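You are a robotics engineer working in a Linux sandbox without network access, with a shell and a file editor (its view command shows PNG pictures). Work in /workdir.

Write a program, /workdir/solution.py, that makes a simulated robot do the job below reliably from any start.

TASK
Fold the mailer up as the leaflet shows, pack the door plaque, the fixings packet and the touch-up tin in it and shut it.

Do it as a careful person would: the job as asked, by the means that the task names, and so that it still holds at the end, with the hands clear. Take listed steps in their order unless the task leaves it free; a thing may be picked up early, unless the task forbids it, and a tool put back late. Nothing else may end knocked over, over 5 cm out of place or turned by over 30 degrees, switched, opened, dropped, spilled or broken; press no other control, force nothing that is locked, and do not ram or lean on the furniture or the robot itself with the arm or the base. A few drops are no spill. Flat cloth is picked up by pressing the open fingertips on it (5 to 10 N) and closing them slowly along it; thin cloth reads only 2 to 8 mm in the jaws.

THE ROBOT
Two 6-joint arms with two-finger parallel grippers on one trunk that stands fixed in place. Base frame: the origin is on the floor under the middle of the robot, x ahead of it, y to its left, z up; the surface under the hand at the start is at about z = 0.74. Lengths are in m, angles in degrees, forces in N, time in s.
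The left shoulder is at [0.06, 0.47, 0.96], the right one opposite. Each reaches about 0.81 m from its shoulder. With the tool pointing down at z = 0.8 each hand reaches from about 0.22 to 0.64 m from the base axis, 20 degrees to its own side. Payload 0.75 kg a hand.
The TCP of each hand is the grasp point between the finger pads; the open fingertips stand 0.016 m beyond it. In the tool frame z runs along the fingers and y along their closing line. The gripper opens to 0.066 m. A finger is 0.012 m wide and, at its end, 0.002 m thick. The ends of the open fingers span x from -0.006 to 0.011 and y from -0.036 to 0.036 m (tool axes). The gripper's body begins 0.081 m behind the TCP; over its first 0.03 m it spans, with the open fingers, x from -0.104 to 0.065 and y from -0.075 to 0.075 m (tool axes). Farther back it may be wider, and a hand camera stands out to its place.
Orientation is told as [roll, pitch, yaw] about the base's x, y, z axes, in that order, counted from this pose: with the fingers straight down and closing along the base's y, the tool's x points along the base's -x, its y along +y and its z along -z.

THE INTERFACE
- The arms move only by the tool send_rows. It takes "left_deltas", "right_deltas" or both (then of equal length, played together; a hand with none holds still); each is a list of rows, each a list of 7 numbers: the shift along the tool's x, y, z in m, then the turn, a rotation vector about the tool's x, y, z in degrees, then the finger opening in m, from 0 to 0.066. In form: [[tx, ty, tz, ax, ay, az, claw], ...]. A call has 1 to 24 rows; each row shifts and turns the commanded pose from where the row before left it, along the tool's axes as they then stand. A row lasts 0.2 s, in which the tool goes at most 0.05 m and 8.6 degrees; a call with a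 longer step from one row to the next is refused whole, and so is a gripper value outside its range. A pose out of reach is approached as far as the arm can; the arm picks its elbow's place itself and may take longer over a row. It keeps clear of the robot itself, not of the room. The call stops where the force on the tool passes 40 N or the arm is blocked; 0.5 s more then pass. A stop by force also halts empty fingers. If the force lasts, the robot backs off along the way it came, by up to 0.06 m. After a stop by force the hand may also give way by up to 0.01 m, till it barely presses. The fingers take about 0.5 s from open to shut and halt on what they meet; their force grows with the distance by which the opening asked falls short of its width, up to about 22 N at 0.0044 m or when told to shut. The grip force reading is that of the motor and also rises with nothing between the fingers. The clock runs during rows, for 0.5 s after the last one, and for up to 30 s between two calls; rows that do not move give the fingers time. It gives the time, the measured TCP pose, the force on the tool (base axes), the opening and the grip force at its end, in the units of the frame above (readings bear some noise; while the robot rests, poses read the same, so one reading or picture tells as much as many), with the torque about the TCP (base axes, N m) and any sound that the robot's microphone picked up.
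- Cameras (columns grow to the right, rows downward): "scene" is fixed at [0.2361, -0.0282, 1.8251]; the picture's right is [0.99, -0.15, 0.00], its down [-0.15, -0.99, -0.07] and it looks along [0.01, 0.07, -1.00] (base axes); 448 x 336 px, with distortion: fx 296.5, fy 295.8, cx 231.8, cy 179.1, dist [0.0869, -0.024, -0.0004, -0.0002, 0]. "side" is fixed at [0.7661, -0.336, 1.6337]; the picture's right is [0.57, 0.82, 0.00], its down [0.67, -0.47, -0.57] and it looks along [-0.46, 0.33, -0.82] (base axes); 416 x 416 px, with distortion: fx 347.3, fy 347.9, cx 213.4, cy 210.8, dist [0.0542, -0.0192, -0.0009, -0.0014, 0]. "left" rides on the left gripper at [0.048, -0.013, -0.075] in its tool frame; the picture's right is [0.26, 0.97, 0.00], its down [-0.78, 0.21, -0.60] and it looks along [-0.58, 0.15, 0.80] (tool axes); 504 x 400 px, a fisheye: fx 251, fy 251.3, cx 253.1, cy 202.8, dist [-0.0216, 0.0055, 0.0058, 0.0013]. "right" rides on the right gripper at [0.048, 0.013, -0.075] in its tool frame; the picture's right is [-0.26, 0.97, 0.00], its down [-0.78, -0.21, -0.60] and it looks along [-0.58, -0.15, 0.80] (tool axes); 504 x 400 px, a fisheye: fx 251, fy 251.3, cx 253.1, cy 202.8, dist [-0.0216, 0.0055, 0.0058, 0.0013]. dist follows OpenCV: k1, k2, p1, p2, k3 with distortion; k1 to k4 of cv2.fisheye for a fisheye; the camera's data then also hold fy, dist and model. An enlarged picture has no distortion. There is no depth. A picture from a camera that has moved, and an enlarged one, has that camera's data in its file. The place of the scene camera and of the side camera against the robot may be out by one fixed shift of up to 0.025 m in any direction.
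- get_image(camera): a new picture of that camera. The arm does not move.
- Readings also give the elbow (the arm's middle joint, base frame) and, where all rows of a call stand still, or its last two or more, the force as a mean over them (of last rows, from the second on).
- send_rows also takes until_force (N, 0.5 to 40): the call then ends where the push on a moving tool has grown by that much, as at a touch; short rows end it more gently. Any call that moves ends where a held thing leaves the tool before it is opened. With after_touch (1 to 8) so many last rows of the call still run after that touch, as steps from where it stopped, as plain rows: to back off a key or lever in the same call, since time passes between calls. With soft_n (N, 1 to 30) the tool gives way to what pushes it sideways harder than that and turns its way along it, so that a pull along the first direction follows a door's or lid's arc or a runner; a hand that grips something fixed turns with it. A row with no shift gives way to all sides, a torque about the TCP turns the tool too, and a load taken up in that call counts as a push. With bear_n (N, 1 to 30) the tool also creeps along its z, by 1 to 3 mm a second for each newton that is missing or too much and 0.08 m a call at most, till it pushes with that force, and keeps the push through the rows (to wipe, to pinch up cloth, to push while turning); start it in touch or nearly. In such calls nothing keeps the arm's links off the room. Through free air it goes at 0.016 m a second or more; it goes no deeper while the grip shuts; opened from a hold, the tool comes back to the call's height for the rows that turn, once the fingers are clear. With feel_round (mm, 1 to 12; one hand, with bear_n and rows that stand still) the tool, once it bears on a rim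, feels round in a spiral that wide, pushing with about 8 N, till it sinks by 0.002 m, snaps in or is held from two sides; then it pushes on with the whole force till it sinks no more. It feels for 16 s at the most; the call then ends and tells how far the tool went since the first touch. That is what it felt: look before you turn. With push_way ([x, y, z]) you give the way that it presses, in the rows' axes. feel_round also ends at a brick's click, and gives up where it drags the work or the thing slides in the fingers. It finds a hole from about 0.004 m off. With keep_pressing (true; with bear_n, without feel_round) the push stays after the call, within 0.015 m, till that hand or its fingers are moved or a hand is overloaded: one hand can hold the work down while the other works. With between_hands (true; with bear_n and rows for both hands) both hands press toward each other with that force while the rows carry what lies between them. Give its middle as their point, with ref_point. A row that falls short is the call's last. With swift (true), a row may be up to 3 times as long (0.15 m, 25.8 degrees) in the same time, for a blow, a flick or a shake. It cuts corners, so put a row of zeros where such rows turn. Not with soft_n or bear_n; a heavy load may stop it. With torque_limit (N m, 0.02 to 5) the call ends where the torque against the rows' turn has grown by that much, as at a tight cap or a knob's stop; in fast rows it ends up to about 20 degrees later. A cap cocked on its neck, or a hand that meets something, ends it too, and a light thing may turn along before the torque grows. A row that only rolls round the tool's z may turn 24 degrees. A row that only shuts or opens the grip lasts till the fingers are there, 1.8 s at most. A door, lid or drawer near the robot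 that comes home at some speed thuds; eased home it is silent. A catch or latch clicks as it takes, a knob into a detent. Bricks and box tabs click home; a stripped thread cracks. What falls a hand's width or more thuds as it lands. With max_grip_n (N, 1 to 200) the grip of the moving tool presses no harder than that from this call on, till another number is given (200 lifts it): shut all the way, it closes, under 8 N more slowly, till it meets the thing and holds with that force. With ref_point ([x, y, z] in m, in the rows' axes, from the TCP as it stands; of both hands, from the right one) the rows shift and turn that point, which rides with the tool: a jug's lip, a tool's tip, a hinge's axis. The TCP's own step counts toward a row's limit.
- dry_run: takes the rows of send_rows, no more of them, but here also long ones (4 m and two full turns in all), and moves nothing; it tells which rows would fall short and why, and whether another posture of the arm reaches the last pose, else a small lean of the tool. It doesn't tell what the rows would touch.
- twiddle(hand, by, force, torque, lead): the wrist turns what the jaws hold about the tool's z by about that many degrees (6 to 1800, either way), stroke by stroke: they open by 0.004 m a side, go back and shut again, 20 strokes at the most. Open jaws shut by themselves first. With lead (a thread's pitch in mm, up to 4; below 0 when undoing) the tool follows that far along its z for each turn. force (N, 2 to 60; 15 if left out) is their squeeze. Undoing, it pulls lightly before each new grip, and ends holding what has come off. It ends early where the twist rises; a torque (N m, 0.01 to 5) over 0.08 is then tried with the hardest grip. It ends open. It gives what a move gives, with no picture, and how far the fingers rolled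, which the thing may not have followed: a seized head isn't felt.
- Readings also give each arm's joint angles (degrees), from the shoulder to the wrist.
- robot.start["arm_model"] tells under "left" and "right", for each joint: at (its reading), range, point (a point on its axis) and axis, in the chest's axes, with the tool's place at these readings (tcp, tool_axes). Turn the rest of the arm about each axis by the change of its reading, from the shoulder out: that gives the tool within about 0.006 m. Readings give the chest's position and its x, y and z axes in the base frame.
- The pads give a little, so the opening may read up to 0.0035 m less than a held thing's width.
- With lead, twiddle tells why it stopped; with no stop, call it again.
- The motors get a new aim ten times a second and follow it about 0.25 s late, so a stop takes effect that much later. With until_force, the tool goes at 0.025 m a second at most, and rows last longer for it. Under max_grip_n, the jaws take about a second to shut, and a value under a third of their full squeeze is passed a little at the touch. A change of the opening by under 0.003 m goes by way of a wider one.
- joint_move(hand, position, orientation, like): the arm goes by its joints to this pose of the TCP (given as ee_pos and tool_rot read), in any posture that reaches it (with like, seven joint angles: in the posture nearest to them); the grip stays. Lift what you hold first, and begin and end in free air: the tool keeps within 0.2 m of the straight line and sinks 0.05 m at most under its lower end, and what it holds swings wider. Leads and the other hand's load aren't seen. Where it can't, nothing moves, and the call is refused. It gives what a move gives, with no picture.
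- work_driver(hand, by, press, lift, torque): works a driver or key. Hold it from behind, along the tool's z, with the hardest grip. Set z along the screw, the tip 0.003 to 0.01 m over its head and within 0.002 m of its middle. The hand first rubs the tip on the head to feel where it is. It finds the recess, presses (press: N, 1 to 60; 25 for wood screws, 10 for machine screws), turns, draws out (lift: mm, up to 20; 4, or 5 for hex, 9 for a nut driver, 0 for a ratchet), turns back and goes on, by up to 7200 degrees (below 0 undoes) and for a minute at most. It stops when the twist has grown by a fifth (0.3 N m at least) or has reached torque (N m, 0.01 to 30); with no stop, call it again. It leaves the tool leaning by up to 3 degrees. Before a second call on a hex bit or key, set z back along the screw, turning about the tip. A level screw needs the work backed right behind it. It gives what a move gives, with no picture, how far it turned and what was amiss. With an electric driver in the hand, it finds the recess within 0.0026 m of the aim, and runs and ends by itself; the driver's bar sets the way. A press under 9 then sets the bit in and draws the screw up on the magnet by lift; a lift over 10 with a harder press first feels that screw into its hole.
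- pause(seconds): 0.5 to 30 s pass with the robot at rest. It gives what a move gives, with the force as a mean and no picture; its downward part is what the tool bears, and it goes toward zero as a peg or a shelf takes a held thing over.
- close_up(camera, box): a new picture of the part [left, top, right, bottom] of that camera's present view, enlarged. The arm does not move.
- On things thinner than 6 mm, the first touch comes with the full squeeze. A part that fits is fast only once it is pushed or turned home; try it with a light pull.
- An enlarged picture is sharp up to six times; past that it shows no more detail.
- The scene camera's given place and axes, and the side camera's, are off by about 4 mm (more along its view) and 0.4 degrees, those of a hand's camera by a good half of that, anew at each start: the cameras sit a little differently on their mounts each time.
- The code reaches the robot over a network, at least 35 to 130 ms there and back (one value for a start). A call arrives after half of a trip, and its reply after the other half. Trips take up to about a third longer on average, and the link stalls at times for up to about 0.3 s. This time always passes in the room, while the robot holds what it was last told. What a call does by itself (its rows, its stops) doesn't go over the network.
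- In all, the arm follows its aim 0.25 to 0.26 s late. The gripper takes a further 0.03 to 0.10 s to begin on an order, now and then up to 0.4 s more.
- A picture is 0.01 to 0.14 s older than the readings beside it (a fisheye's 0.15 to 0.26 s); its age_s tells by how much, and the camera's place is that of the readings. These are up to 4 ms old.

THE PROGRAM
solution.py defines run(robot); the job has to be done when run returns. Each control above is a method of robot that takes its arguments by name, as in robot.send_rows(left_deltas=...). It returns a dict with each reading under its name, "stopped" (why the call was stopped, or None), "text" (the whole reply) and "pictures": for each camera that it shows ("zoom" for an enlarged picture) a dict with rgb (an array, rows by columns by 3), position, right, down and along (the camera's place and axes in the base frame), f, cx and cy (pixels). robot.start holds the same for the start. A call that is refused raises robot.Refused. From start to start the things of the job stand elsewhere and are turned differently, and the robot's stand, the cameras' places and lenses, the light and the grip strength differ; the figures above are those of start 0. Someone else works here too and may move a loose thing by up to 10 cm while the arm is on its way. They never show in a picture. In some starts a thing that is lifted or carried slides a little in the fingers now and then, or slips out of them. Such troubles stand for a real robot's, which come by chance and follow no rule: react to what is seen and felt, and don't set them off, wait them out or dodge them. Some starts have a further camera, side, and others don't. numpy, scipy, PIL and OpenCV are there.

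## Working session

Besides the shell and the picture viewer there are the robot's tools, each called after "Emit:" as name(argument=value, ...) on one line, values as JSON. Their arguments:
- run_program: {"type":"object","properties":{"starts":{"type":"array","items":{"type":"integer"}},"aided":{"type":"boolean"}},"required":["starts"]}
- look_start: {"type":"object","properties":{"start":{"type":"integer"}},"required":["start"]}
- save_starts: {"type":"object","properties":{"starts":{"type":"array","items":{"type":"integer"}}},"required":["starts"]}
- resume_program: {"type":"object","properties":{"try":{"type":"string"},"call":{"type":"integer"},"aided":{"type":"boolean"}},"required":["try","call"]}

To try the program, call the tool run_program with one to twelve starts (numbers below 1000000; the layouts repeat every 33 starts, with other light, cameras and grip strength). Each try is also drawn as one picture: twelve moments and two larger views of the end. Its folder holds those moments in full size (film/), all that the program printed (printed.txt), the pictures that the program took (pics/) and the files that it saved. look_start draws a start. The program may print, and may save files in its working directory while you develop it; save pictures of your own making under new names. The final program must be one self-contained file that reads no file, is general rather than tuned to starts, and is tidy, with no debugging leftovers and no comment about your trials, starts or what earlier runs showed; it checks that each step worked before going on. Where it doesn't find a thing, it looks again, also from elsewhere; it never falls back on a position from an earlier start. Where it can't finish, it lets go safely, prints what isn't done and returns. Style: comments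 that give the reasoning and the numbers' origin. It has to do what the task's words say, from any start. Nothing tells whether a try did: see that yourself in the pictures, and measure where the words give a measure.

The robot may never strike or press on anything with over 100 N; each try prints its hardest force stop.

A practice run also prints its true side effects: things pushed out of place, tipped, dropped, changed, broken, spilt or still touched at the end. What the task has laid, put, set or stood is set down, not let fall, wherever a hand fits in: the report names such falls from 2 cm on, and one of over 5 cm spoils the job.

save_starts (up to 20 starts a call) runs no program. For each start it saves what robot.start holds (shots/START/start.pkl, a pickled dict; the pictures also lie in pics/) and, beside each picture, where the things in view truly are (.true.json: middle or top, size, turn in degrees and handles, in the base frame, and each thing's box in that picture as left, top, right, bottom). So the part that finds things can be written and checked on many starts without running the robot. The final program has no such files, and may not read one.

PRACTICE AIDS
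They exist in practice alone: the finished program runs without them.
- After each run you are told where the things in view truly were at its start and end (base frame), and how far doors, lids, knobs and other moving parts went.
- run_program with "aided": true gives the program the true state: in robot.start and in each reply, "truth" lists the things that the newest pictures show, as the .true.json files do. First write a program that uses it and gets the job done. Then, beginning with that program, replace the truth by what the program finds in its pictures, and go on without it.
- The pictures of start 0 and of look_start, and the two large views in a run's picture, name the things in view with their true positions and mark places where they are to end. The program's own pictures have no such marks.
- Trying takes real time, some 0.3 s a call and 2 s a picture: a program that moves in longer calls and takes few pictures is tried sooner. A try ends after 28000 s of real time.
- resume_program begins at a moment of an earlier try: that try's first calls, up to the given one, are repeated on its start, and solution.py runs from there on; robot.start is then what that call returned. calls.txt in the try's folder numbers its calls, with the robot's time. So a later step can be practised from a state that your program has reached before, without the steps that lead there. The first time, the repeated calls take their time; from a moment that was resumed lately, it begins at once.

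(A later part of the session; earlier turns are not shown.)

```bash
cd /workdir; cat src/p3_items.py src/p4_poses.py
```

```text
# --------------------------------------------------------------------------- the things to pack

# Size in mm; the lean of the hand that packs it; where it goes in the mailer (mm) and how it is turned there.
# The plaque covers most of the floor, so the other two go on top of it. Each lean keeps the gripper's
# body off the walls and the lid.
Item = namedtuple("Item", "name hand length width lean berth berth_turn")
ITEM_HEIGHT = 16
ITEMS = (Item("door plaque", "left", 110, 55, -12, (0, -1, 3.5), 0),
         Item("fixings packet", "right", 65, 40, -20, (-27, -3, 19.5), 180),
         Item("touch-up tin", "right", 46, 46, 10, (36, 0, 19.5), -90))


def item_outline(item, grow=0):
    a, b = item.length / 2 + grow, item.width / 2 + grow
    if a == b:
        return np.array([[a * cos(t), a * sin(t), 0] for t in range(0, 360, 20)])
    return np.array([[a, b, 0], [0, b, 0], [-a, b, 0], [-a, -b, 0], [0, -b, 0], [a, -b, 0]])


def item_evidence(view, item):
    """Maps of the item's own colour (blue, yellow, red), of white (print, glare) and of the brown table."""
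    r, g, b = np.log(view.colour).transpose(2, 0, 1)
    own = {"door plaque": (b - r > 0.3) & (b > -2.2),
           "fixings packet": (g - b > 0.22) & (r - g < 0.35 * (g - b) - 0.04) & (g > -1.2),
           "touch-up tin": (r - g > 0.3) & (g - b < 0.3 * (r - g)) & (r > -1.4)}[item.name]
    return own.astype(np.float32), ((view.card > 0) & ~own).astype(np.float32), ((view.card < 0) & ~own).astype(np.float32)


def find_item(view, item, middle, reach, hidden, foot=0.0):
    """The item's place within `reach` (x, y) of `middle` and a score up to 1, or None.

    `hidden` are polygons (the mailer) whose white says nothing; `foot` is the height in mm that it lies at.
    """
    cam, cell = view.cam, 0.002
    own, white, table = item_evidence(view, item)
    if hidden:
        white *= 1 - cv2.dilate(fill(cam, hidden, white.shape), np.ones((5, 5)))
    xs, ys = (np.arange(m - r - 0.07, m + r + 0.07, cell) for m, r in zip(middle, reach))
    grid = np.stack([*np.meshgrid(xs, ys), np.full((len(ys), len(xs)), TABLE + (foot + ITEM_HEIGHT) / 1000)], -1)
    uv = project(cam, grid.reshape(-1, 3)).reshape(len(ys), len(xs), 2)
    inside, around = (np.nan_to_num(sample(m, uv)) for m in (own + 0.7 * white - table, own + white))
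    best = (0.3, None)
    for yaw in np.radians(np.arange(0, 180 if item.length > item.width else 1, 6)):
        shape, wider = np.zeros((2, 81, 81), np.float32)
        for mask, grow in ((shape, 0), (wider, 12)):
            cv2.fillPoly(mask, [np.round((item_outline(item, grow) @ rot([0, 0, yaw]).T)[:, :2] / 1000 / cell + 40).astype(np.int32)], 1)
        ring = wider - shape
        score = (cv2.filter2D(inside, -1, shape / shape.sum()) - cv2.filter2D(around, -1, ring / ring.sum()))[35:-35, 35:-35]
        j, i = np.unravel_index(score.argmax(), score.shape)
        if score[j, i] > best[0]:
            best = (score[j, i], Place(xs[i + 35], ys[j + 35], yaw))
    score, rough = best
    if rough is None:
        return None
    # The side faces show too, so the fine fit is of the whole body's outline.
    body = np.vstack([item_outline(item) + [0, 0, foot + z] for z in (0, ITEM_HEIGHT)])
    evidence = own + white - table

    def overlap(x):
        hull = cv2.convexHull(np.round(project(cam, Place(*(rough.xyr + x)).point(body)) * 8).astype(np.int32))
        return float(np.sum(evidence * cv2.fillConvexPoly(np.zeros(evidence.shape, np.uint8), hull, 1, shift=3)))

    x = climb(overlap, np.zeros(3), np.array([0.002, 0.002, 0.04]), (1, 0.5, 0.25))[0]
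    return Place(*(rough.xyr + x)), score


# ------------------------------------------------------- hand poses, all in the mailer's own frame
# The leans and contact points were chosen with a model of the gripper so that its body clears the
# card, the table, the robot's stand and the other hand, and the wrist stays away from its straight pose.

# Spring of each crease in N m per radian, from the force it takes to bend it.
WALL, EAR, SIDE_WALL, INNER_WALL, LID, TUCK, WING = 0.48, 0.16, 0.29, 0.27, 0.44, 0.42, 0.26
# The outermost corners of the gripper's body in the tool's frame: rail, camera and motor.
GRIPPER = np.array([(x, s * y, z) for s in (1, -1) for x, y, z in
                    ((20, 73, -72), (-20, 73, -72), (65, 27, -64), (-104, 23, -84), (-104, 23, -135))]) / 1000
UPRIGHT = 84        # the ears let the front and back wall lean out to this angle


def moment(spring, angle, most=0.0):
    """What holds a crease at an angle, in N mm. It keeps 0.58 of the most that it was bent beyond 5 degrees."""
    return 1000 * max(0.0, spring * np.radians(angle - 0.58 * (max(most, angle, 5) - 5)))


def way(tip, z, y, grip=0.0, finger=0, push=(0, 0, 0)):
    """The waypoint that puts a fingertip (+1 or -1 along y; 0 between them) at `tip`. The grip is in mm."""
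    R = frame(z, y)
    return Way(np.array(tip, float) - R @ (1000 * TIP + [0, finger * grip / 2, 0]), R, grip / 1000, np.array(push, float))


def leaning(lean, azimuth, roll=0):
    """Tool z and y of a hand that leans toward an azimuth. With no roll it closes across the lean, camera up."""
    z = -np.array([sin(lean) * cos(azimuth), sin(lean) * sin(azimuth), cos(lean)])
    return z, turn(z, roll) @ [sin(azimuth), -cos(azimuth), 0]


def shifted(w, *by):
    return w._replace(p=w.p + by, push=np.zeros(3))


def pushing(w, force):
    return w._replace(push=np.array(force, float))


def shut(w):
    return w._replace(grip=0.0)


def swung(w, axis, degrees, about):
    Q = turn(axis, degrees)
    return w._replace(p=about + Q @ (w.p - about), R=Q @ w.R)


def drag_tip(hand, Y, z, force=0):
    """Shut fingers on a flat side wall."""
    s = SIDE[hand]
    return way((110 * s, Y, z), leaning(15, 90 - 90 * s)[0], -EX, push=(0, 0, -force))


def floor_tip(z, force=0):
    """The left hand pins the floor next to the back wall's crease."""
    return way((54, 38, z), leaning(30, 215)[0], (-0.6, 0.8, 0), push=(0, 0, -force))


def lid_tip(z, force=0):
    """The left hand pins the lid, in line with the push on the right wing."""
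    return way((-50, 176, z), *leaning(30, 215), push=(0, 0, -force))


def wing_end(wing, gap, dig=0, up=0, z=None):
    """A right fingertip `gap` off the outer edge of the right wing; it pushes `dig` N into that edge."""
    Q = turn(-EY, wing)
    tip = Q @ [55.3 + gap, 0, -1] + [82, 179, 1.5]
    tip[2] = tip[2] if z is None else z
    return way(tip, leaning(10, 0)[0], -EX, 40, -1, Q @ [-dig, 0, up])


def wing_edge(back, gap, lean, up=0, z=None, depth=-1):
    """A right fingertip `gap` off the slanting rear edge of that wing, as the back crease stands at `back`."""
    Q, outward = turn(EX, back), unit([0.348, 0.937, 0])
    tip = Q @ (np.array([110, 152.6, depth]) + gap * outward) + [0, 54, 1.5]
    tip[2] = tip[2] if z is None else z
    return way(tip, leaning(lean, 69.6)[0], -outward, 40, -1, up * Q[:, 2])


def back_fork(back, X=75, r=56, depth=-1.5, grip=36, load=0):
    """The right hand's lower finger under the back wall's right corner, r from its crease."""
    Q = turn(EX, back)
    swing, rise = np.interp(back, [20, 62], [27, 35]), np.interp(back, [15, 28, 40, 50, 62], [25, 20, 10, 3, -2])
    z = -Q @ [cos(swing) * cos(rise), sin(swing) * cos(rise), sin(rise)]
    return way(Q @ [X, r, depth] + [0, 54, 1.5], z, -Q[:, 2], grip, 1, Q[:, 2] * load * moment(WALL, back, 45) / r)


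def back_pinch(back, down=0, pitch=0):
    """The same fingers shut on that corner; the floor is tipped up by `pitch` about the front crease."""
    w = shifted(shut(back_fork(back, grip=3)), 0, 108 * (cos(pitch) - 1), 108 * sin(pitch))
    return pushing(w, (0, 0, -down))


def front_tip(z, force=0):
    """The left hand pins the flat front wall."""
    return way((-25, -91, z), *leaning(29, 186, 35), push=(0, 0, -force))


def front_finger(front, most=0, gap=0):
    """The left hand's near finger behind the front wall; `most` is its largest angle, on the way back."""
    t = np.interp(max(front, most - 25), [40, 110, 155], [0, 0.35, 1])
    pitch = 8 + 16 * t
    Q, face = turn(EX, pitch) @ turn(EY, -5 - 17 * t), pitch + 6       # a finger's inner face slants by 6 degrees
    along, normal = np.array([0, -cos(front), sin(front)]), np.array([0, sin(front), cos(front)])
    if front < 90 - face:       # the wall's edge slides on the finger's face, 11 mm from its end
        tip = 65 * along - 1.5 * normal + [0, 11 * sin(face) - gap, -11 * cos(face)]
    else:                       # the fingertip slides on the wall
        tip = 54 * along - (2 + gap) * normal
    friction = 0 if most else np.interp(front, [40, 70, 110, 130], [0, 0.4, 0.4, 0])
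    force = (gap == 0) * moment(WALL, front, max(most, 60)) / 54 * (normal - friction * along)
    return way(tip + [25, -54, 1.5], -Q[:, 2], Q[:, 1], np.interp(max(front, most), [45, 120], [66, 30]), -1, force)


class Flap:
    """An ear or wing on its crease, for a hand that comes from the side with one finger to push it.

    The other finger ends up behind the wall that carries the flap, so the last of the bend is a pinch.
    """

    def __init__(self, hand, hinge, along, inward, swing, rise, finger, spring, height, lever, dip=0):
        self.out, self.hinge, self.along, self.inward = SIDE[hand] * EX, hinge, along, inward
        self.z = inward * sin(rise) - (self.out * cos(swing) + along * sin(swing)) * cos(rise)
        self.finger, self.spring, self.height, self.lever, self.dip = finger, spring, height, lever, dip

    def at(self, out, higher, inward, grip, push=(0, 0, 0)):
        tip = self.hinge + out * self.out + (self.height + higher) * self.along + inward * self.inward
        return way(tip, self.z, self.finger * self.inward, grip, self.finger, push)

    def bent(self, angle, load=1.0):
        r = self.lever - np.interp(angle, [100, 140], [0, 11.5])
        out, inward = r * cos(angle) + 1.5 * sin(angle), r * sin(angle) - 1.5 * cos(angle)
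        force = moment(self.spring, angle) / self.lever * np.interp(angle, [100, 130], [1, 0]) * (load > 0)
        return self.at(out, np.interp(angle, [50, 110], [-self.dip, 0]), inward, np.interp(angle, [100, 135], [self.lever + 16.5, inward + 2]),
                       force * (load * cos(angle) * self.inward - sin(angle) * self.out))


def ear_flap(hand, wall, angle):
    s = 1 if wall == "back" else -1
    along, inward = np.array([0, s * cos(angle), sin(angle)]), np.array([0, -s * sin(angle), cos(angle)])
    # A high push would tip the free front wall inward, and the ear's lower edge would jam on the side wall.
    swing, rise, dip = (29, -5, 0) if wall == "back" else (40, -9, 12)
    return Flap(hand, np.array([SIDE[hand] * 89.9, 54 * s, 1.5]), along, inward, swing, rise, SIDE[hand] * s, EAR, 30, 39, dip)


def lid_axes(lid, back=UPRIGHT):
    """The lid's crease, and the directions along the lid and out of its inner face."""
    a = back + lid
    return np.array([0, 54 + 65 * cos(back), 1.5 + 65 * sin(back)]), np.array([0, cos(a), sin(a)]), np.array([0, -sin(a), cos(a)])


def wing_flap(hand, lid):
    hinge, along, inward = lid_axes(lid)
    return Flap(hand, hinge + 82 * SIDE[hand] * EX, along, inward, 25, -5, -SIDE[hand], WING, 60, 42)


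def side_finger(hand, X, z, lean, grip, Y, forward=0, push=(0, 0)):
    """The inner finger's tip on a hand's own side; X, lean and push[0] count outward."""
    s = SIDE[hand]
    Q = turn(EY, s * lean) @ turn(EX, forward)
    return way((s * X, Y, z), -Q[:, 2], -Q[:, 0], grip, s, (s * push[0], 0, push[1]))


def side_chain(outer, rolled, r):
    """A point r along the outside of the inner wall (X, z), and the force there that holds all three creases.

    The two creases of the narrow top share the angle `rolled` evenly.
    """
    d = np.array([[cos(a), sin(a)] for a in (outer, outer + rolled / 2, outer + rolled)])
    first = np.array([93.3, 1.5])
    last = first + 65 * d[0] + 6.9 * d[1]
    p = last + r * d[2] + 1.5 * np.array([d[2, 1], -d[2, 0]])
    levers = [[-(p - c)[1], (p - c)[0]] for c in (first, last)]
    return p, np.linalg.lstsq(levers, [moment(SIDE_WALL, outer), moment(INNER_WALL, rolled / 2)], rcond=0.15)[0]


def side_push(hand, outer, rolled, lean, grip, Y, forward=0):
    """The finger lifts the side wall: first with its 26 degree outer face under the edge, then with its tip."""
    face = 116 - lean
    if outer + rolled < face:
        edge, force = side_chain(outer, rolled, 65)
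        tip = edge - [32 * cos(face) + 1, 32 * sin(face)]
    else:
        tip, force = side_chain(outer, rolled, 33)
    return side_finger(hand, *tip, lean, grip, Y, forward, force)


def side_roll(hand, rolled, r, lean):
    """The inner finger rolls the inner wall down while the outer finger backs the upright outer wall."""
    tip, force = side_chain(90, rolled, r)
    return side_finger(hand, *tip, lean, (95.3 - tip[0]) / cos(lean), -19, 17, (0, min(force[1], 0)))


def side_pinch(hand, grip, down=0, z=30, Y=-6, forward=30, lean=0):
    """The fingers astride a rolled side wall, which is 9 mm thick."""
    gap = max(grip, 9)
    return side_finger(hand, 90.3 - gap / 2, z, lean, gap, Y, forward, (0, -down))._replace(grip=grip / 1000)


def tuck_fork(lid, tuck, grip=20, lead=0, off=0, load=0):
    """The right hand's fingers astride the tuck's right edge, turned ahead of it by `lead`."""
    hinge, along, inward = lid_axes(lid)
    z = -(cos(85) * EZ + sin(85) * EX)
    tip = hinge + 104.7 * along + 24 * lid_axes(lid + tuck)[1] + 58 * EX - off * z
    return way(tip, z, -lid_axes(lid + tuck + lead)[2], grip, 0, -load * inward)


def behind_lid(lid, gap=0, X=-60, force=0):
    """The left hand's shut fingers behind the lid, 80 mm from its crease."""
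    hinge, along, inward = lid_axes(lid)
    t = (lid + 20) / 80
    return way(hinge + 80 * along + X * EX - (3 + gap) * inward, *leaning(82 - 27 * t, 152 + 8 * t), push=force * inward)


def closing_hand(tip, pitch, grip, lean, push):
    """The left hand over the lid with its near fingertip at `tip`."""
    Q = turn(EX, pitch) @ turn(EY, -lean)
    return way(tip, -Q[:, 2], Q[:, 1], grip, -1, push)


def on_tuck(lid, tuck, pitch, grip, lean, load=1.0, gap=0, extra=0):
    """That fingertip 47 mm along the tuck, with the force that holds both the tuck's and the lid's crease."""
    (hinge, along, _), (_, onward, inward) = lid_axes(lid), lid_axes(lid + tuck)
    levers = [[-v[2], v[1]] for v in (47 * onward, 104.7 * along + 47 * onward)]
    force = np.linalg.solve(levers, [moment(TUCK, tuck, 82.6), moment(LID, max(lid, 12))])
    w = closing_hand(hinge + 20 * EX + 104.7 * along + 47 * onward - (2 + gap) * inward, pitch, grip, lean, load * np.r_[0, force] + extra)
    corner = 4.7 * w.R[:, 0] * np.sign(w.R[:, 0] @ inward)      # the lower corner of the fingertip touches
    return w._replace(p=w.p - corner)


def backstop(gap, X=28):
    """The right hand's shut fingers behind the back wall."""
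    return way((X, 66 + gap, 56), *leaning(55, 24))


def grasp(lean, cant, z, grip):
    """In an item's own frame: fingers across its width, their ends z above its foot + 6 mm."""
    Q = turn(EX, cant) @ turn(EY, lean)
    return way((0, 0, 6 + z), -Q[:, 2], Q[:, 1], grip)
```

```bash
cd /workdir; sed -n 1,330p src/p5_job.py
```

```text
# ----------------------------------------------------------------------------------- the job

class Job:
    # Where the mailer is worked on (x, y, yaw in degrees). The flat blank must stay short of the leaflet
    # (x > 0.6) and the hands that come from the front must stay off the robot's stand (x < 0.2).
    FLAT_SPOT, WALL_SPOT, RIGHT_SPOT = (0.30, -0.025, -110), (0.395, 0.01, -97), (0.385, 0, -85)
    LID_SPOT, PACK_SPOT = (0.365, 0, -90), (0.345, 0, -90)
    # What the card and the low parts of the hands sweep there (x from, to, y from, to), and spots outside of it.
    WORK_AREAS = ((0.1, 0.62, -0.30, 0.27), (0.32, 0.44, -0.385, 0), (0.40, 0.52, 0, 0.385))
    ASIDE = {"left": np.array([(0.30, 0.36)]),
             "right": np.array([(0.50, -0.36), (0.39, -0.44), (0.27, -0.38), (0.52, -0.46), (0.28, -0.47)])}

    def __init__(self, robot):
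        self.robot, self.body = robot, Body(robot)
        self.arm = self.body.arm
        self.fixed = {name: (cam, np.zeros(6)) for name, cam in robot.start["pictures"].items() if name not in HANDS}
        self.place, self.angle = Place(0.33, 0, -np.pi / 2), {}
        self.items = {}

    # ---- moving, in the mailer's frame unless another place is given

    def move(self, ways, at=None, **options):
        self.body.move({h: [(at or self.place).world(w) for w in ws] for h, ws in ways.items()}, **options)

    def travel(self, ways, at=None, **options):
        self.body.travel({h: [(at or self.place).world(w) for w in ws] for h, ws in ways.items()}, **options)

    def held_at(self, hand):
        return self.place.own(self.arm[hand].goal)

    def towards(self, spot, w, step):
        """The waypoints that carry a hand's pose w along as the mailer goes to a spot."""
        goal = Place(*spot[:2], np.radians(spot[2]))
        ways = [p.world(w) for p in self.place.path(goal, step)]
        self.place = goal
        return [goal.own(w) for w in ways]

    def stand_back(self):
        """Both hands high and to the sides, where they hide nothing from the cameras above."""
        self.body.travel({h: [Way(np.array([0.27, -0.36 * s, 1.03]), turn(EZ, 35 * s) @ R_DOWN, MAX_OPEN)] for h, s in SIDE.items()})

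    # ---- looking

    def picture(self, name, around=None):
        """A picture with its camera's true data; a fixed camera zooms in on the points `around`."""
        if name in HANDS:
            arm = self.arm[name]
            return arm.camera(arm.mounted(self.robot.get_image(camera=name)["pictures"][name]))
        cam, correction = self.fixed[name]
        if around is None:
            return nudged(self.robot.get_image(camera=name)["pictures"][name], correction)
        size = np.array(cam["rgb"].shape[1::-1])
        uv = project(nudged(cam, correction), around)
        half = size / 2 * np.clip(np.max(np.ptp(uv, axis=0) / size), 1 / 5, 1)
        middle = np.clip((uv.min(0) + uv.max(0)) / 2, half, size - half)
        box = [int(v) for v in (*(middle - half), *(middle + half))]
        return nudged(self.robot.close_up(camera=name, box=box)["pictures"]["zoom"], correction)

    def surroundings(self, margin):
        points = self.place.point(np.vstack(outlines(folded(self.angle))))
        return np.vstack([points + margin * d for d in (EX, -EX, EY, -EY)])

    def view(self, name, around=None):
        doubt = (0.004, 0.0012) if name in HANDS else (0.0003, 0.0005)      # what calibration leaves, in rad and m
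        return View(self.picture(name, around), self.place, self.angle, doubt)

    def look(self, changed=None, loose=0.005, cameras=("scene", *HANDS)):
        """Measure the mailer. `changed` gives the expected angle and its doubt for each hinge that was worked."""
        changed = changed or {}
        self.angle = dict(self.angle, **{k: angle for k, (angle, _) in changed.items()})
        doubts = {k: changed[k][1] if k in changed else 2.5 for k in self.angle}
        views = [self.view(name, self.surroundings(0.03)) for name in cameras]
        self.fit = track(views, self.place, self.angle, doubts, loose)
        self.place, self.angle = self.fit.place, self.fit.angles

    def look_widely(self, reach=0.12, degrees=28):
        """Find the mailer where nothing holds it: someone may have moved it."""
        for _ in range(2):
            view = self.view("scene", self.surroundings(reach))
            self.fit = track([view], search(view, self.place, self.angle, reach, degrees), self.angle, {}, 0.005)
            good, in_view = np.sum(list(self.fit.support.values()), 0)
            if good > max(30, 0.5 * in_view):
                self.place = self.fit.place
                return view
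            self.stand_back()
        raise Trouble("the mailer is not to be seen")

    def expect(self, hinge, low, high):
        if not low <= self.angle[hinge] <= high:
            raise Trouble(f"the {hinge} crease stands at {self.angle[hinge]:.0f} degrees, not {low} to {high}")

    # ---- calibration

    def survey(self):
        """Find the blank, and use it as the target that tells where the hands and the cameras truly are."""
        self.stand_back()
        self.look_widely(0.19, 44)
        for _ in range(3):
            first = self.place
            if self.calibrate():
                return
            self.place = first
            self.stand_back()
            self.look_widely()
        raise Trouble("the hands' cameras could not be calibrated on the blank")

    def calibrate(self):
        before = {name: self.view(name, self.surroundings(0.04)) for name in self.fixed}
        first = blank = self.place
        sightings, pictures = {h: [] for h in HANDS}, {h: [] for h in HANDS}
        # X, Y, z, lean, its azimuth and the hand's turn: postures like those of the work, all well above the items.
        for X, Y, z, lean, azimuth, yaw in ((150, 40, 170, 0, 0, 0), (150, 110, 120, 15, 0, -35), (190, 60, 90, 35, 0, -85),
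                                            (130, -10, 130, 25, -40, -60), (120, 150, 110, 20, 60, 10), (130, 60, 80, 15, 0, 30)):
            self.move({h: [way((s * X, Y, z), leaning(lean, azimuth)[0] * [s, 1, 1], (-cos(yaw), s * sin(yaw), 0), 66), None]
                       for h, s in SIDE.items()}, at=Place(0.31, 0.4 * first.origin[1], 0.3 * first.yaw - 0.35 * np.pi), free=True)
            for h, arm in self.arm.items():
                mounted = arm.mounted(self.robot.get_image(camera=h)["pictures"][h])
                pictures[h].append(mounted["rgb"])
                view, about = View(arm.camera(mounted), blank, {}, (0.07, 0.015)), arm.pose.p
                found = locate_camera(view, blank, about)
                if found:
                    cam = carried(nudged(view.cam, found[0], about), blank.R.T, -blank.R.T @ blank.origin)
                    sightings[h].append(Sighting(arm.q, mounted, cam, blank.local(about) / 1000, weights(4 * found[1], 0.002, 0.0005)))
        self.look_widely()
        if not self.place.near(first, 0.004, 1.5) or min(map(len, sightings.values())) < 4:
            return False
        mounts = {}
        for h, arm in self.arm.items():     # the dark fingers stand out in the brightest of all the pictures
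            x, H = locate_mount(dict(sightings[h][0].mounted, rgb=np.max(pictures[h], 0)), arm.opening)
            mounts[h] = (x, weights(6 * H, 0.0005, 0.0003))
        self.place, self.misfit = fit_arms(self.arm, sightings, mounts, blank)
        for name, view in before.items():
            view.doubt = np.repeat([0.005, 0.015], 3)
            found = locate_camera(view, self.place, view.cam["position"])
            if found:
                self.fixed[name] = (self.fixed[name][0], found[0])
            elif name == "scene":
                return False
        return True

    # ---- the things to pack

    def spot_item(self, item, views, middle=(0.44, 0), reach=(0.28, 0.56)):
        mailer = [self.place.point(p) for p in outlines(folded(self.angle))]
        found = [find_item(view, item, middle, reach, mailer) for view in views]
        return max(filter(None, found), key=lambda f: f[1], default=(None, 0))

    def find_items(self, items):
        """Look for items all over the table, from one lookout after the other till each is plain to see."""
        best = {item: (None, 0) for item in items}
        for lookout in (None, (0.24, 0.16), (0.40, 0.28)):
            if lookout is None:
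                self.stand_back()
            else:
                self.body.travel({h: [Way(np.array([lookout[0], -s * lookout[1], 1.05]), R_DOWN)] for h, s in SIDE.items()})
            for name in ("scene", *HANDS[::-1]):
                unsure = [item for item in items if best[item][1] < 0.55]
                if unsure:
                    view = self.view(name)
                    for item in unsure:
                        best[item] = max(best[item], self.spot_item(item, [view]), key=lambda f: f[1])
            if min(score for _, score in best.values()) > 0.45:
                break
        for item, (at, _) in best.items():
            if at is None:
                raise Trouble(f"the {item.name} is not to be seen")
            self.items[item] = at

    def awkwardness(self, hand, w):
        """How badly a pose near the table suits the arm and its surroundings; 0 is easy, from 10 on unfit."""
        arm = self.arm[hand]
        q = arm.posture(w.p, w.R)
        if not arm.allows(q, 0.12) or not arm.allows(arm.solve(w.p + 0.07 * EZ, w.R, q), 0.05):
            return np.inf
        x, y, z = (w.p + GRIPPER @ w.R.T).T
        stand = np.maximum(x - 0.21, z - 0.85).min()
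        leaflet = (x - 0.3 * (z - TABLE))[y > -0.25].max(initial=0) - 0.59
        elbow, wrist, roll = np.degrees(q[[2, 4, 5]])
        return (max(0, -stand) * 1000 + max(0, leaflet) * 300 + max(0, 55 - elbow) / 4 + max(0, 20 - wrist) / 2
                + max(0, abs(roll) - 120) / 15 + abs(roll) / 200)

    def choose_grasp(self, item, at, stances):
        """The easiest turn of the item's frame and (lean, cant) of the hand, with its awkwardness."""
        turns = np.radians(np.arange(0, 360, 180 if item.length > item.width else 20))
        options = [(Place(*at.xyr[:2], at.yaw + t), stance) for t in turns for stance in stances]
        costs = [self.awkwardness(item.hand, p.world(grasp(*stance, 0, 66))) + abs(stance[0]) / 40 + abs(stance[1]) / 4 for p, stance in options]
        return (*options[int(np.argmin(costs))], min(costs))

    def holds(self, item):
        return abs(1000 * self.arm[item.hand].opening - item.width + 1.5) < 4.5

    def pick(self, item, stances):
        """Take an item and lift it 30 mm. Gives the stance, or None if none of them reaches it."""
        hand, wide = item.hand, min(item.width + 22, 66)
        for _ in range(6):
            at, stance, cost = self.choose_grasp(item, self.items[item], stances)
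            if cost > 10:
                return None
            self.body.travel({hand: [self.raised(hand, TABLE + 0.12), at.world(grasp(*stance, 60, wide))]})
            seen, _ = self.spot_item(item, [self.view(hand)], at.xyr[:2], (0.13, 0.13))
            if seen is None:
                self.find_items([item])
                continue
            self.items[item] = seen
            twist = (seen.yaw - at.yaw + np.pi / 2) % np.pi - np.pi / 2 if item.length > item.width else 0
            seen = Place(*seen.xyr[:2], at.yaw + twist)
            if not seen.near(at, 0.02, 15):
                continue
            self.move({hand: [grasp(*stance, 24, wide)]}, at=seen, free=True)
            self.body.settle(hand)
            self.move({hand: [grasp(*stance, 0, wide), None]}, at=seen, step=0.01)
            if self.body.error(hand)[2] < 0.006:        # else a finger stands on the item
                self.move({hand: [grasp(*stance, 0, 0), None, None, None, grasp(*stance, 30, 0)]}, at=seen, step=0.015)
                if self.holds(item):
                    return stance
                self.move({hand: [grasp(*stance, 4, 0), grasp(*stance, 4, wide), None]}, at=seen)
            self.move({hand: [grasp(*stance, 60, wide)]}, at=seen)
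        raise Trouble(f"the {item.name} could not be picked up")

    def raised(self, hand, z):
        goal = self.arm[hand].goal
        return Way(np.r_[goal.p[:2], max(goal.p[2], z)], goal.R)

    def set_down(self, item, stance, at, foot, rise):
        """Lower the held item till it stands `foot` mm above the table, let go and rise."""
        loose = item.width + 7
        self.move({item.hand: [grasp(*stance, foot + 8, 0), grasp(*stance, foot, 0), None]}, at=at, step=0.012)
        self.move({item.hand: [grasp(*stance, foot, loose), None, None, None, grasp(*stance, foot + rise, loose)]}, at=at, step=0.02)

    def in_the_way(self, item):
        """Does the item lie where the blank, or a hand's body close to the table, will pass?"""
        outline = self.items[item].point(item_outline(item))
        goal = Place(*self.FLAT_SPOT[:2], np.radians(self.FLAT_SPOT[2]))
        blank = np.vstack([p.points for p in PANELS.values()])
        swept = np.vstack([p.point(blank) for p in self.place.path(goal, 0.02)])
        x, y, _ = outline.T
        return (np.linalg.norm(outline[:, None] - swept, axis=2).min() < 0.02
                or any(np.any((x0 < x) & (x < x1) & (y0 < y) & (y < y1)) for x0, x1, y0, y1 in self.WORK_AREAS))

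    def set_aside(self, item):
        """Put an item on a free spot beside the work, turned so that it is easy to pack from there."""
        others = [p.origin[:2] for other, p in self.items.items() if other != item]
        spots = [spot for spot in self.ASIDE[item.hand] if all(np.linalg.norm(spot - p) > 0.095 for p in others)]
        for _ in range(3):
            stance = self.pick(item, [(lean, cant) for lean in (0, -12, 12, -22, 22, -32) for cant in (0, -8, 8)])
            if stance is None:
                raise Trouble(f"the {item.name} is out of reach")
            options = [Place(*spot, yaw) for spot in spots[:2] for yaw in np.radians(np.arange(0, 360, 30))]
            at = min(options, key=lambda p: self.awkwardness(item.hand, p.world(grasp(*stance, 0, 66)))
                     + self.choose_grasp(item._replace(length=item.length + 1), p, [(item.lean, 0)])[2])
            self.travel({item.hand: [grasp(*stance, 30, 0)]}, at=at, straight=True)
            if self.holds(item):
                self.set_down(item, stance, at, 0, 70)
                self.items[item] = at
                return
            self.find_items([item])
        raise Trouble(f"the {item.name} keeps slipping out of the fingers")

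    def clear_table(self):
        self.find_items(ITEMS)
        moved = [self.set_aside(item) for item in ITEMS if self.in_the_way(item)]
        if moved:
            self.body.travel({h: [self.raised(h, TABLE + 0.15)] for h in HANDS})
        self.body.travel({h: [self.place.world(drag_tip(h, 0, 130))] for h in HANDS})

    def pack(self, item):
        hand, s, foot = item.hand, SIDE[item.hand], item.berth[2]
        for _ in range(4):
            stance = self.pick(item, [(item.lean, 0)])
            if stance is None:
                self.set_aside(item)
                continue
            berth = Place(*self.place.point(item.berth)[:2], self.place.yaw + np.radians(item.berth_turn))

            def beside(X, z):
                return self.place.world(shifted(self.place.own(berth.world(grasp(*stance, z, 0))), s * X, 0, 0))

            # It is carried low, and only lifted over the 68 mm wall at the last moment.
            self.body.travel({hand: [beside(230, 30)]}, straight=True)
            if self.holds(item):
                self.body.move({hand: [beside(175, 82), beside(0, 82)]}, free=True)
                self.body.settle(hand)
            if self.holds(item):
                self.set_down(item, stance, berth, foot, 82 - foot)
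                self.body.move({hand: [beside(200, 100)._replace(grip=MAX_OPEN)]})
                del self.items[item]
                self.look()
                return
            self.body.move({hand: [beside(230, 100)]})
            self.find_items([item])
        raise Trouble(f"the {item.name} keeps slipping out of the fingers")

    def pack_items(self):
        for item in ITEMS:
            self.pack(item)

    # ---- the flat blank and its back wall

    def drag_blank(self):
        """Slide the blank to its spot under two fingertips; they grip better than the table does."""
        goal = Place(*self.FLAT_SPOT[:2], np.radians(self.FLAT_SPOT[2]))
        for _ in range(6):
            if self.place.near(goal, 0.01, 3):
                return
            start = self.place
            end = Place(*(goal.xyr + (goal.xyr - start.xyr) * [0.07, 0.07, 0.2]))       # the blank trails a little
            Y = {h: np.clip(40 * (start.origin[0] < 0.34) - 110 * s * np.tan((start.yaw + end.yaw + np.pi) / 2), -38, 40)
                 for h, s in SIDE.items()}
            self.move({h: [drag_tip(h, Y[h], 70), drag_tip(h, Y[h], 25)] for h in HANDS}, free=True)
            self.look_widely()
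            if not self.place.near(start, 0.008, 4):
                continue
            self.move({h: [drag_tip(h, Y[h], 12), drag_tip(h, Y[h], 3), drag_tip(h, Y[h], 3, 5.5)] for h in HANDS}, step=0.005)
            self.body.move({h: [p.world(drag_tip(h, Y[h], 3, 5.5)) for p in start.path(end, 0.006)] + [None] for h in HANDS})
            self.place = goal
            self.move({h: [drag_tip(h, Y[h], z) for z in (3, 12, 60)] for h in HANDS}, at=end, step=0.015)
            self.look_widely()
        raise Trouble("the blank does not slide to its spot")

    def pry_wing(self):
        """No finger fits under flat card. Lift the light right wing by friction on its edge, till its crease keeps a gap."""
        self.move({"left": [lid_tip(60), lid_tip(30)], "right": [wing_end(0, 9, z=60), wing_end(0, 9, z=30)]}, free=True)
        self.look()
        self.move({"left": [lid_tip(14)], "right": [wing_end(0, 9, z=12)]}, free=True)
        self.body.settle(*HANDS)
        self.move({"left": [lid_tip(6), lid_tip(6, 14), None]}, step=0.003)
        for _ in range(5):
            self.move({"right": [wing_end(0, 9, z=4), wing_end(0, 8, z=0), wing_end(0, 8, up=-3, z=0), None]}, step=0.004)
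```

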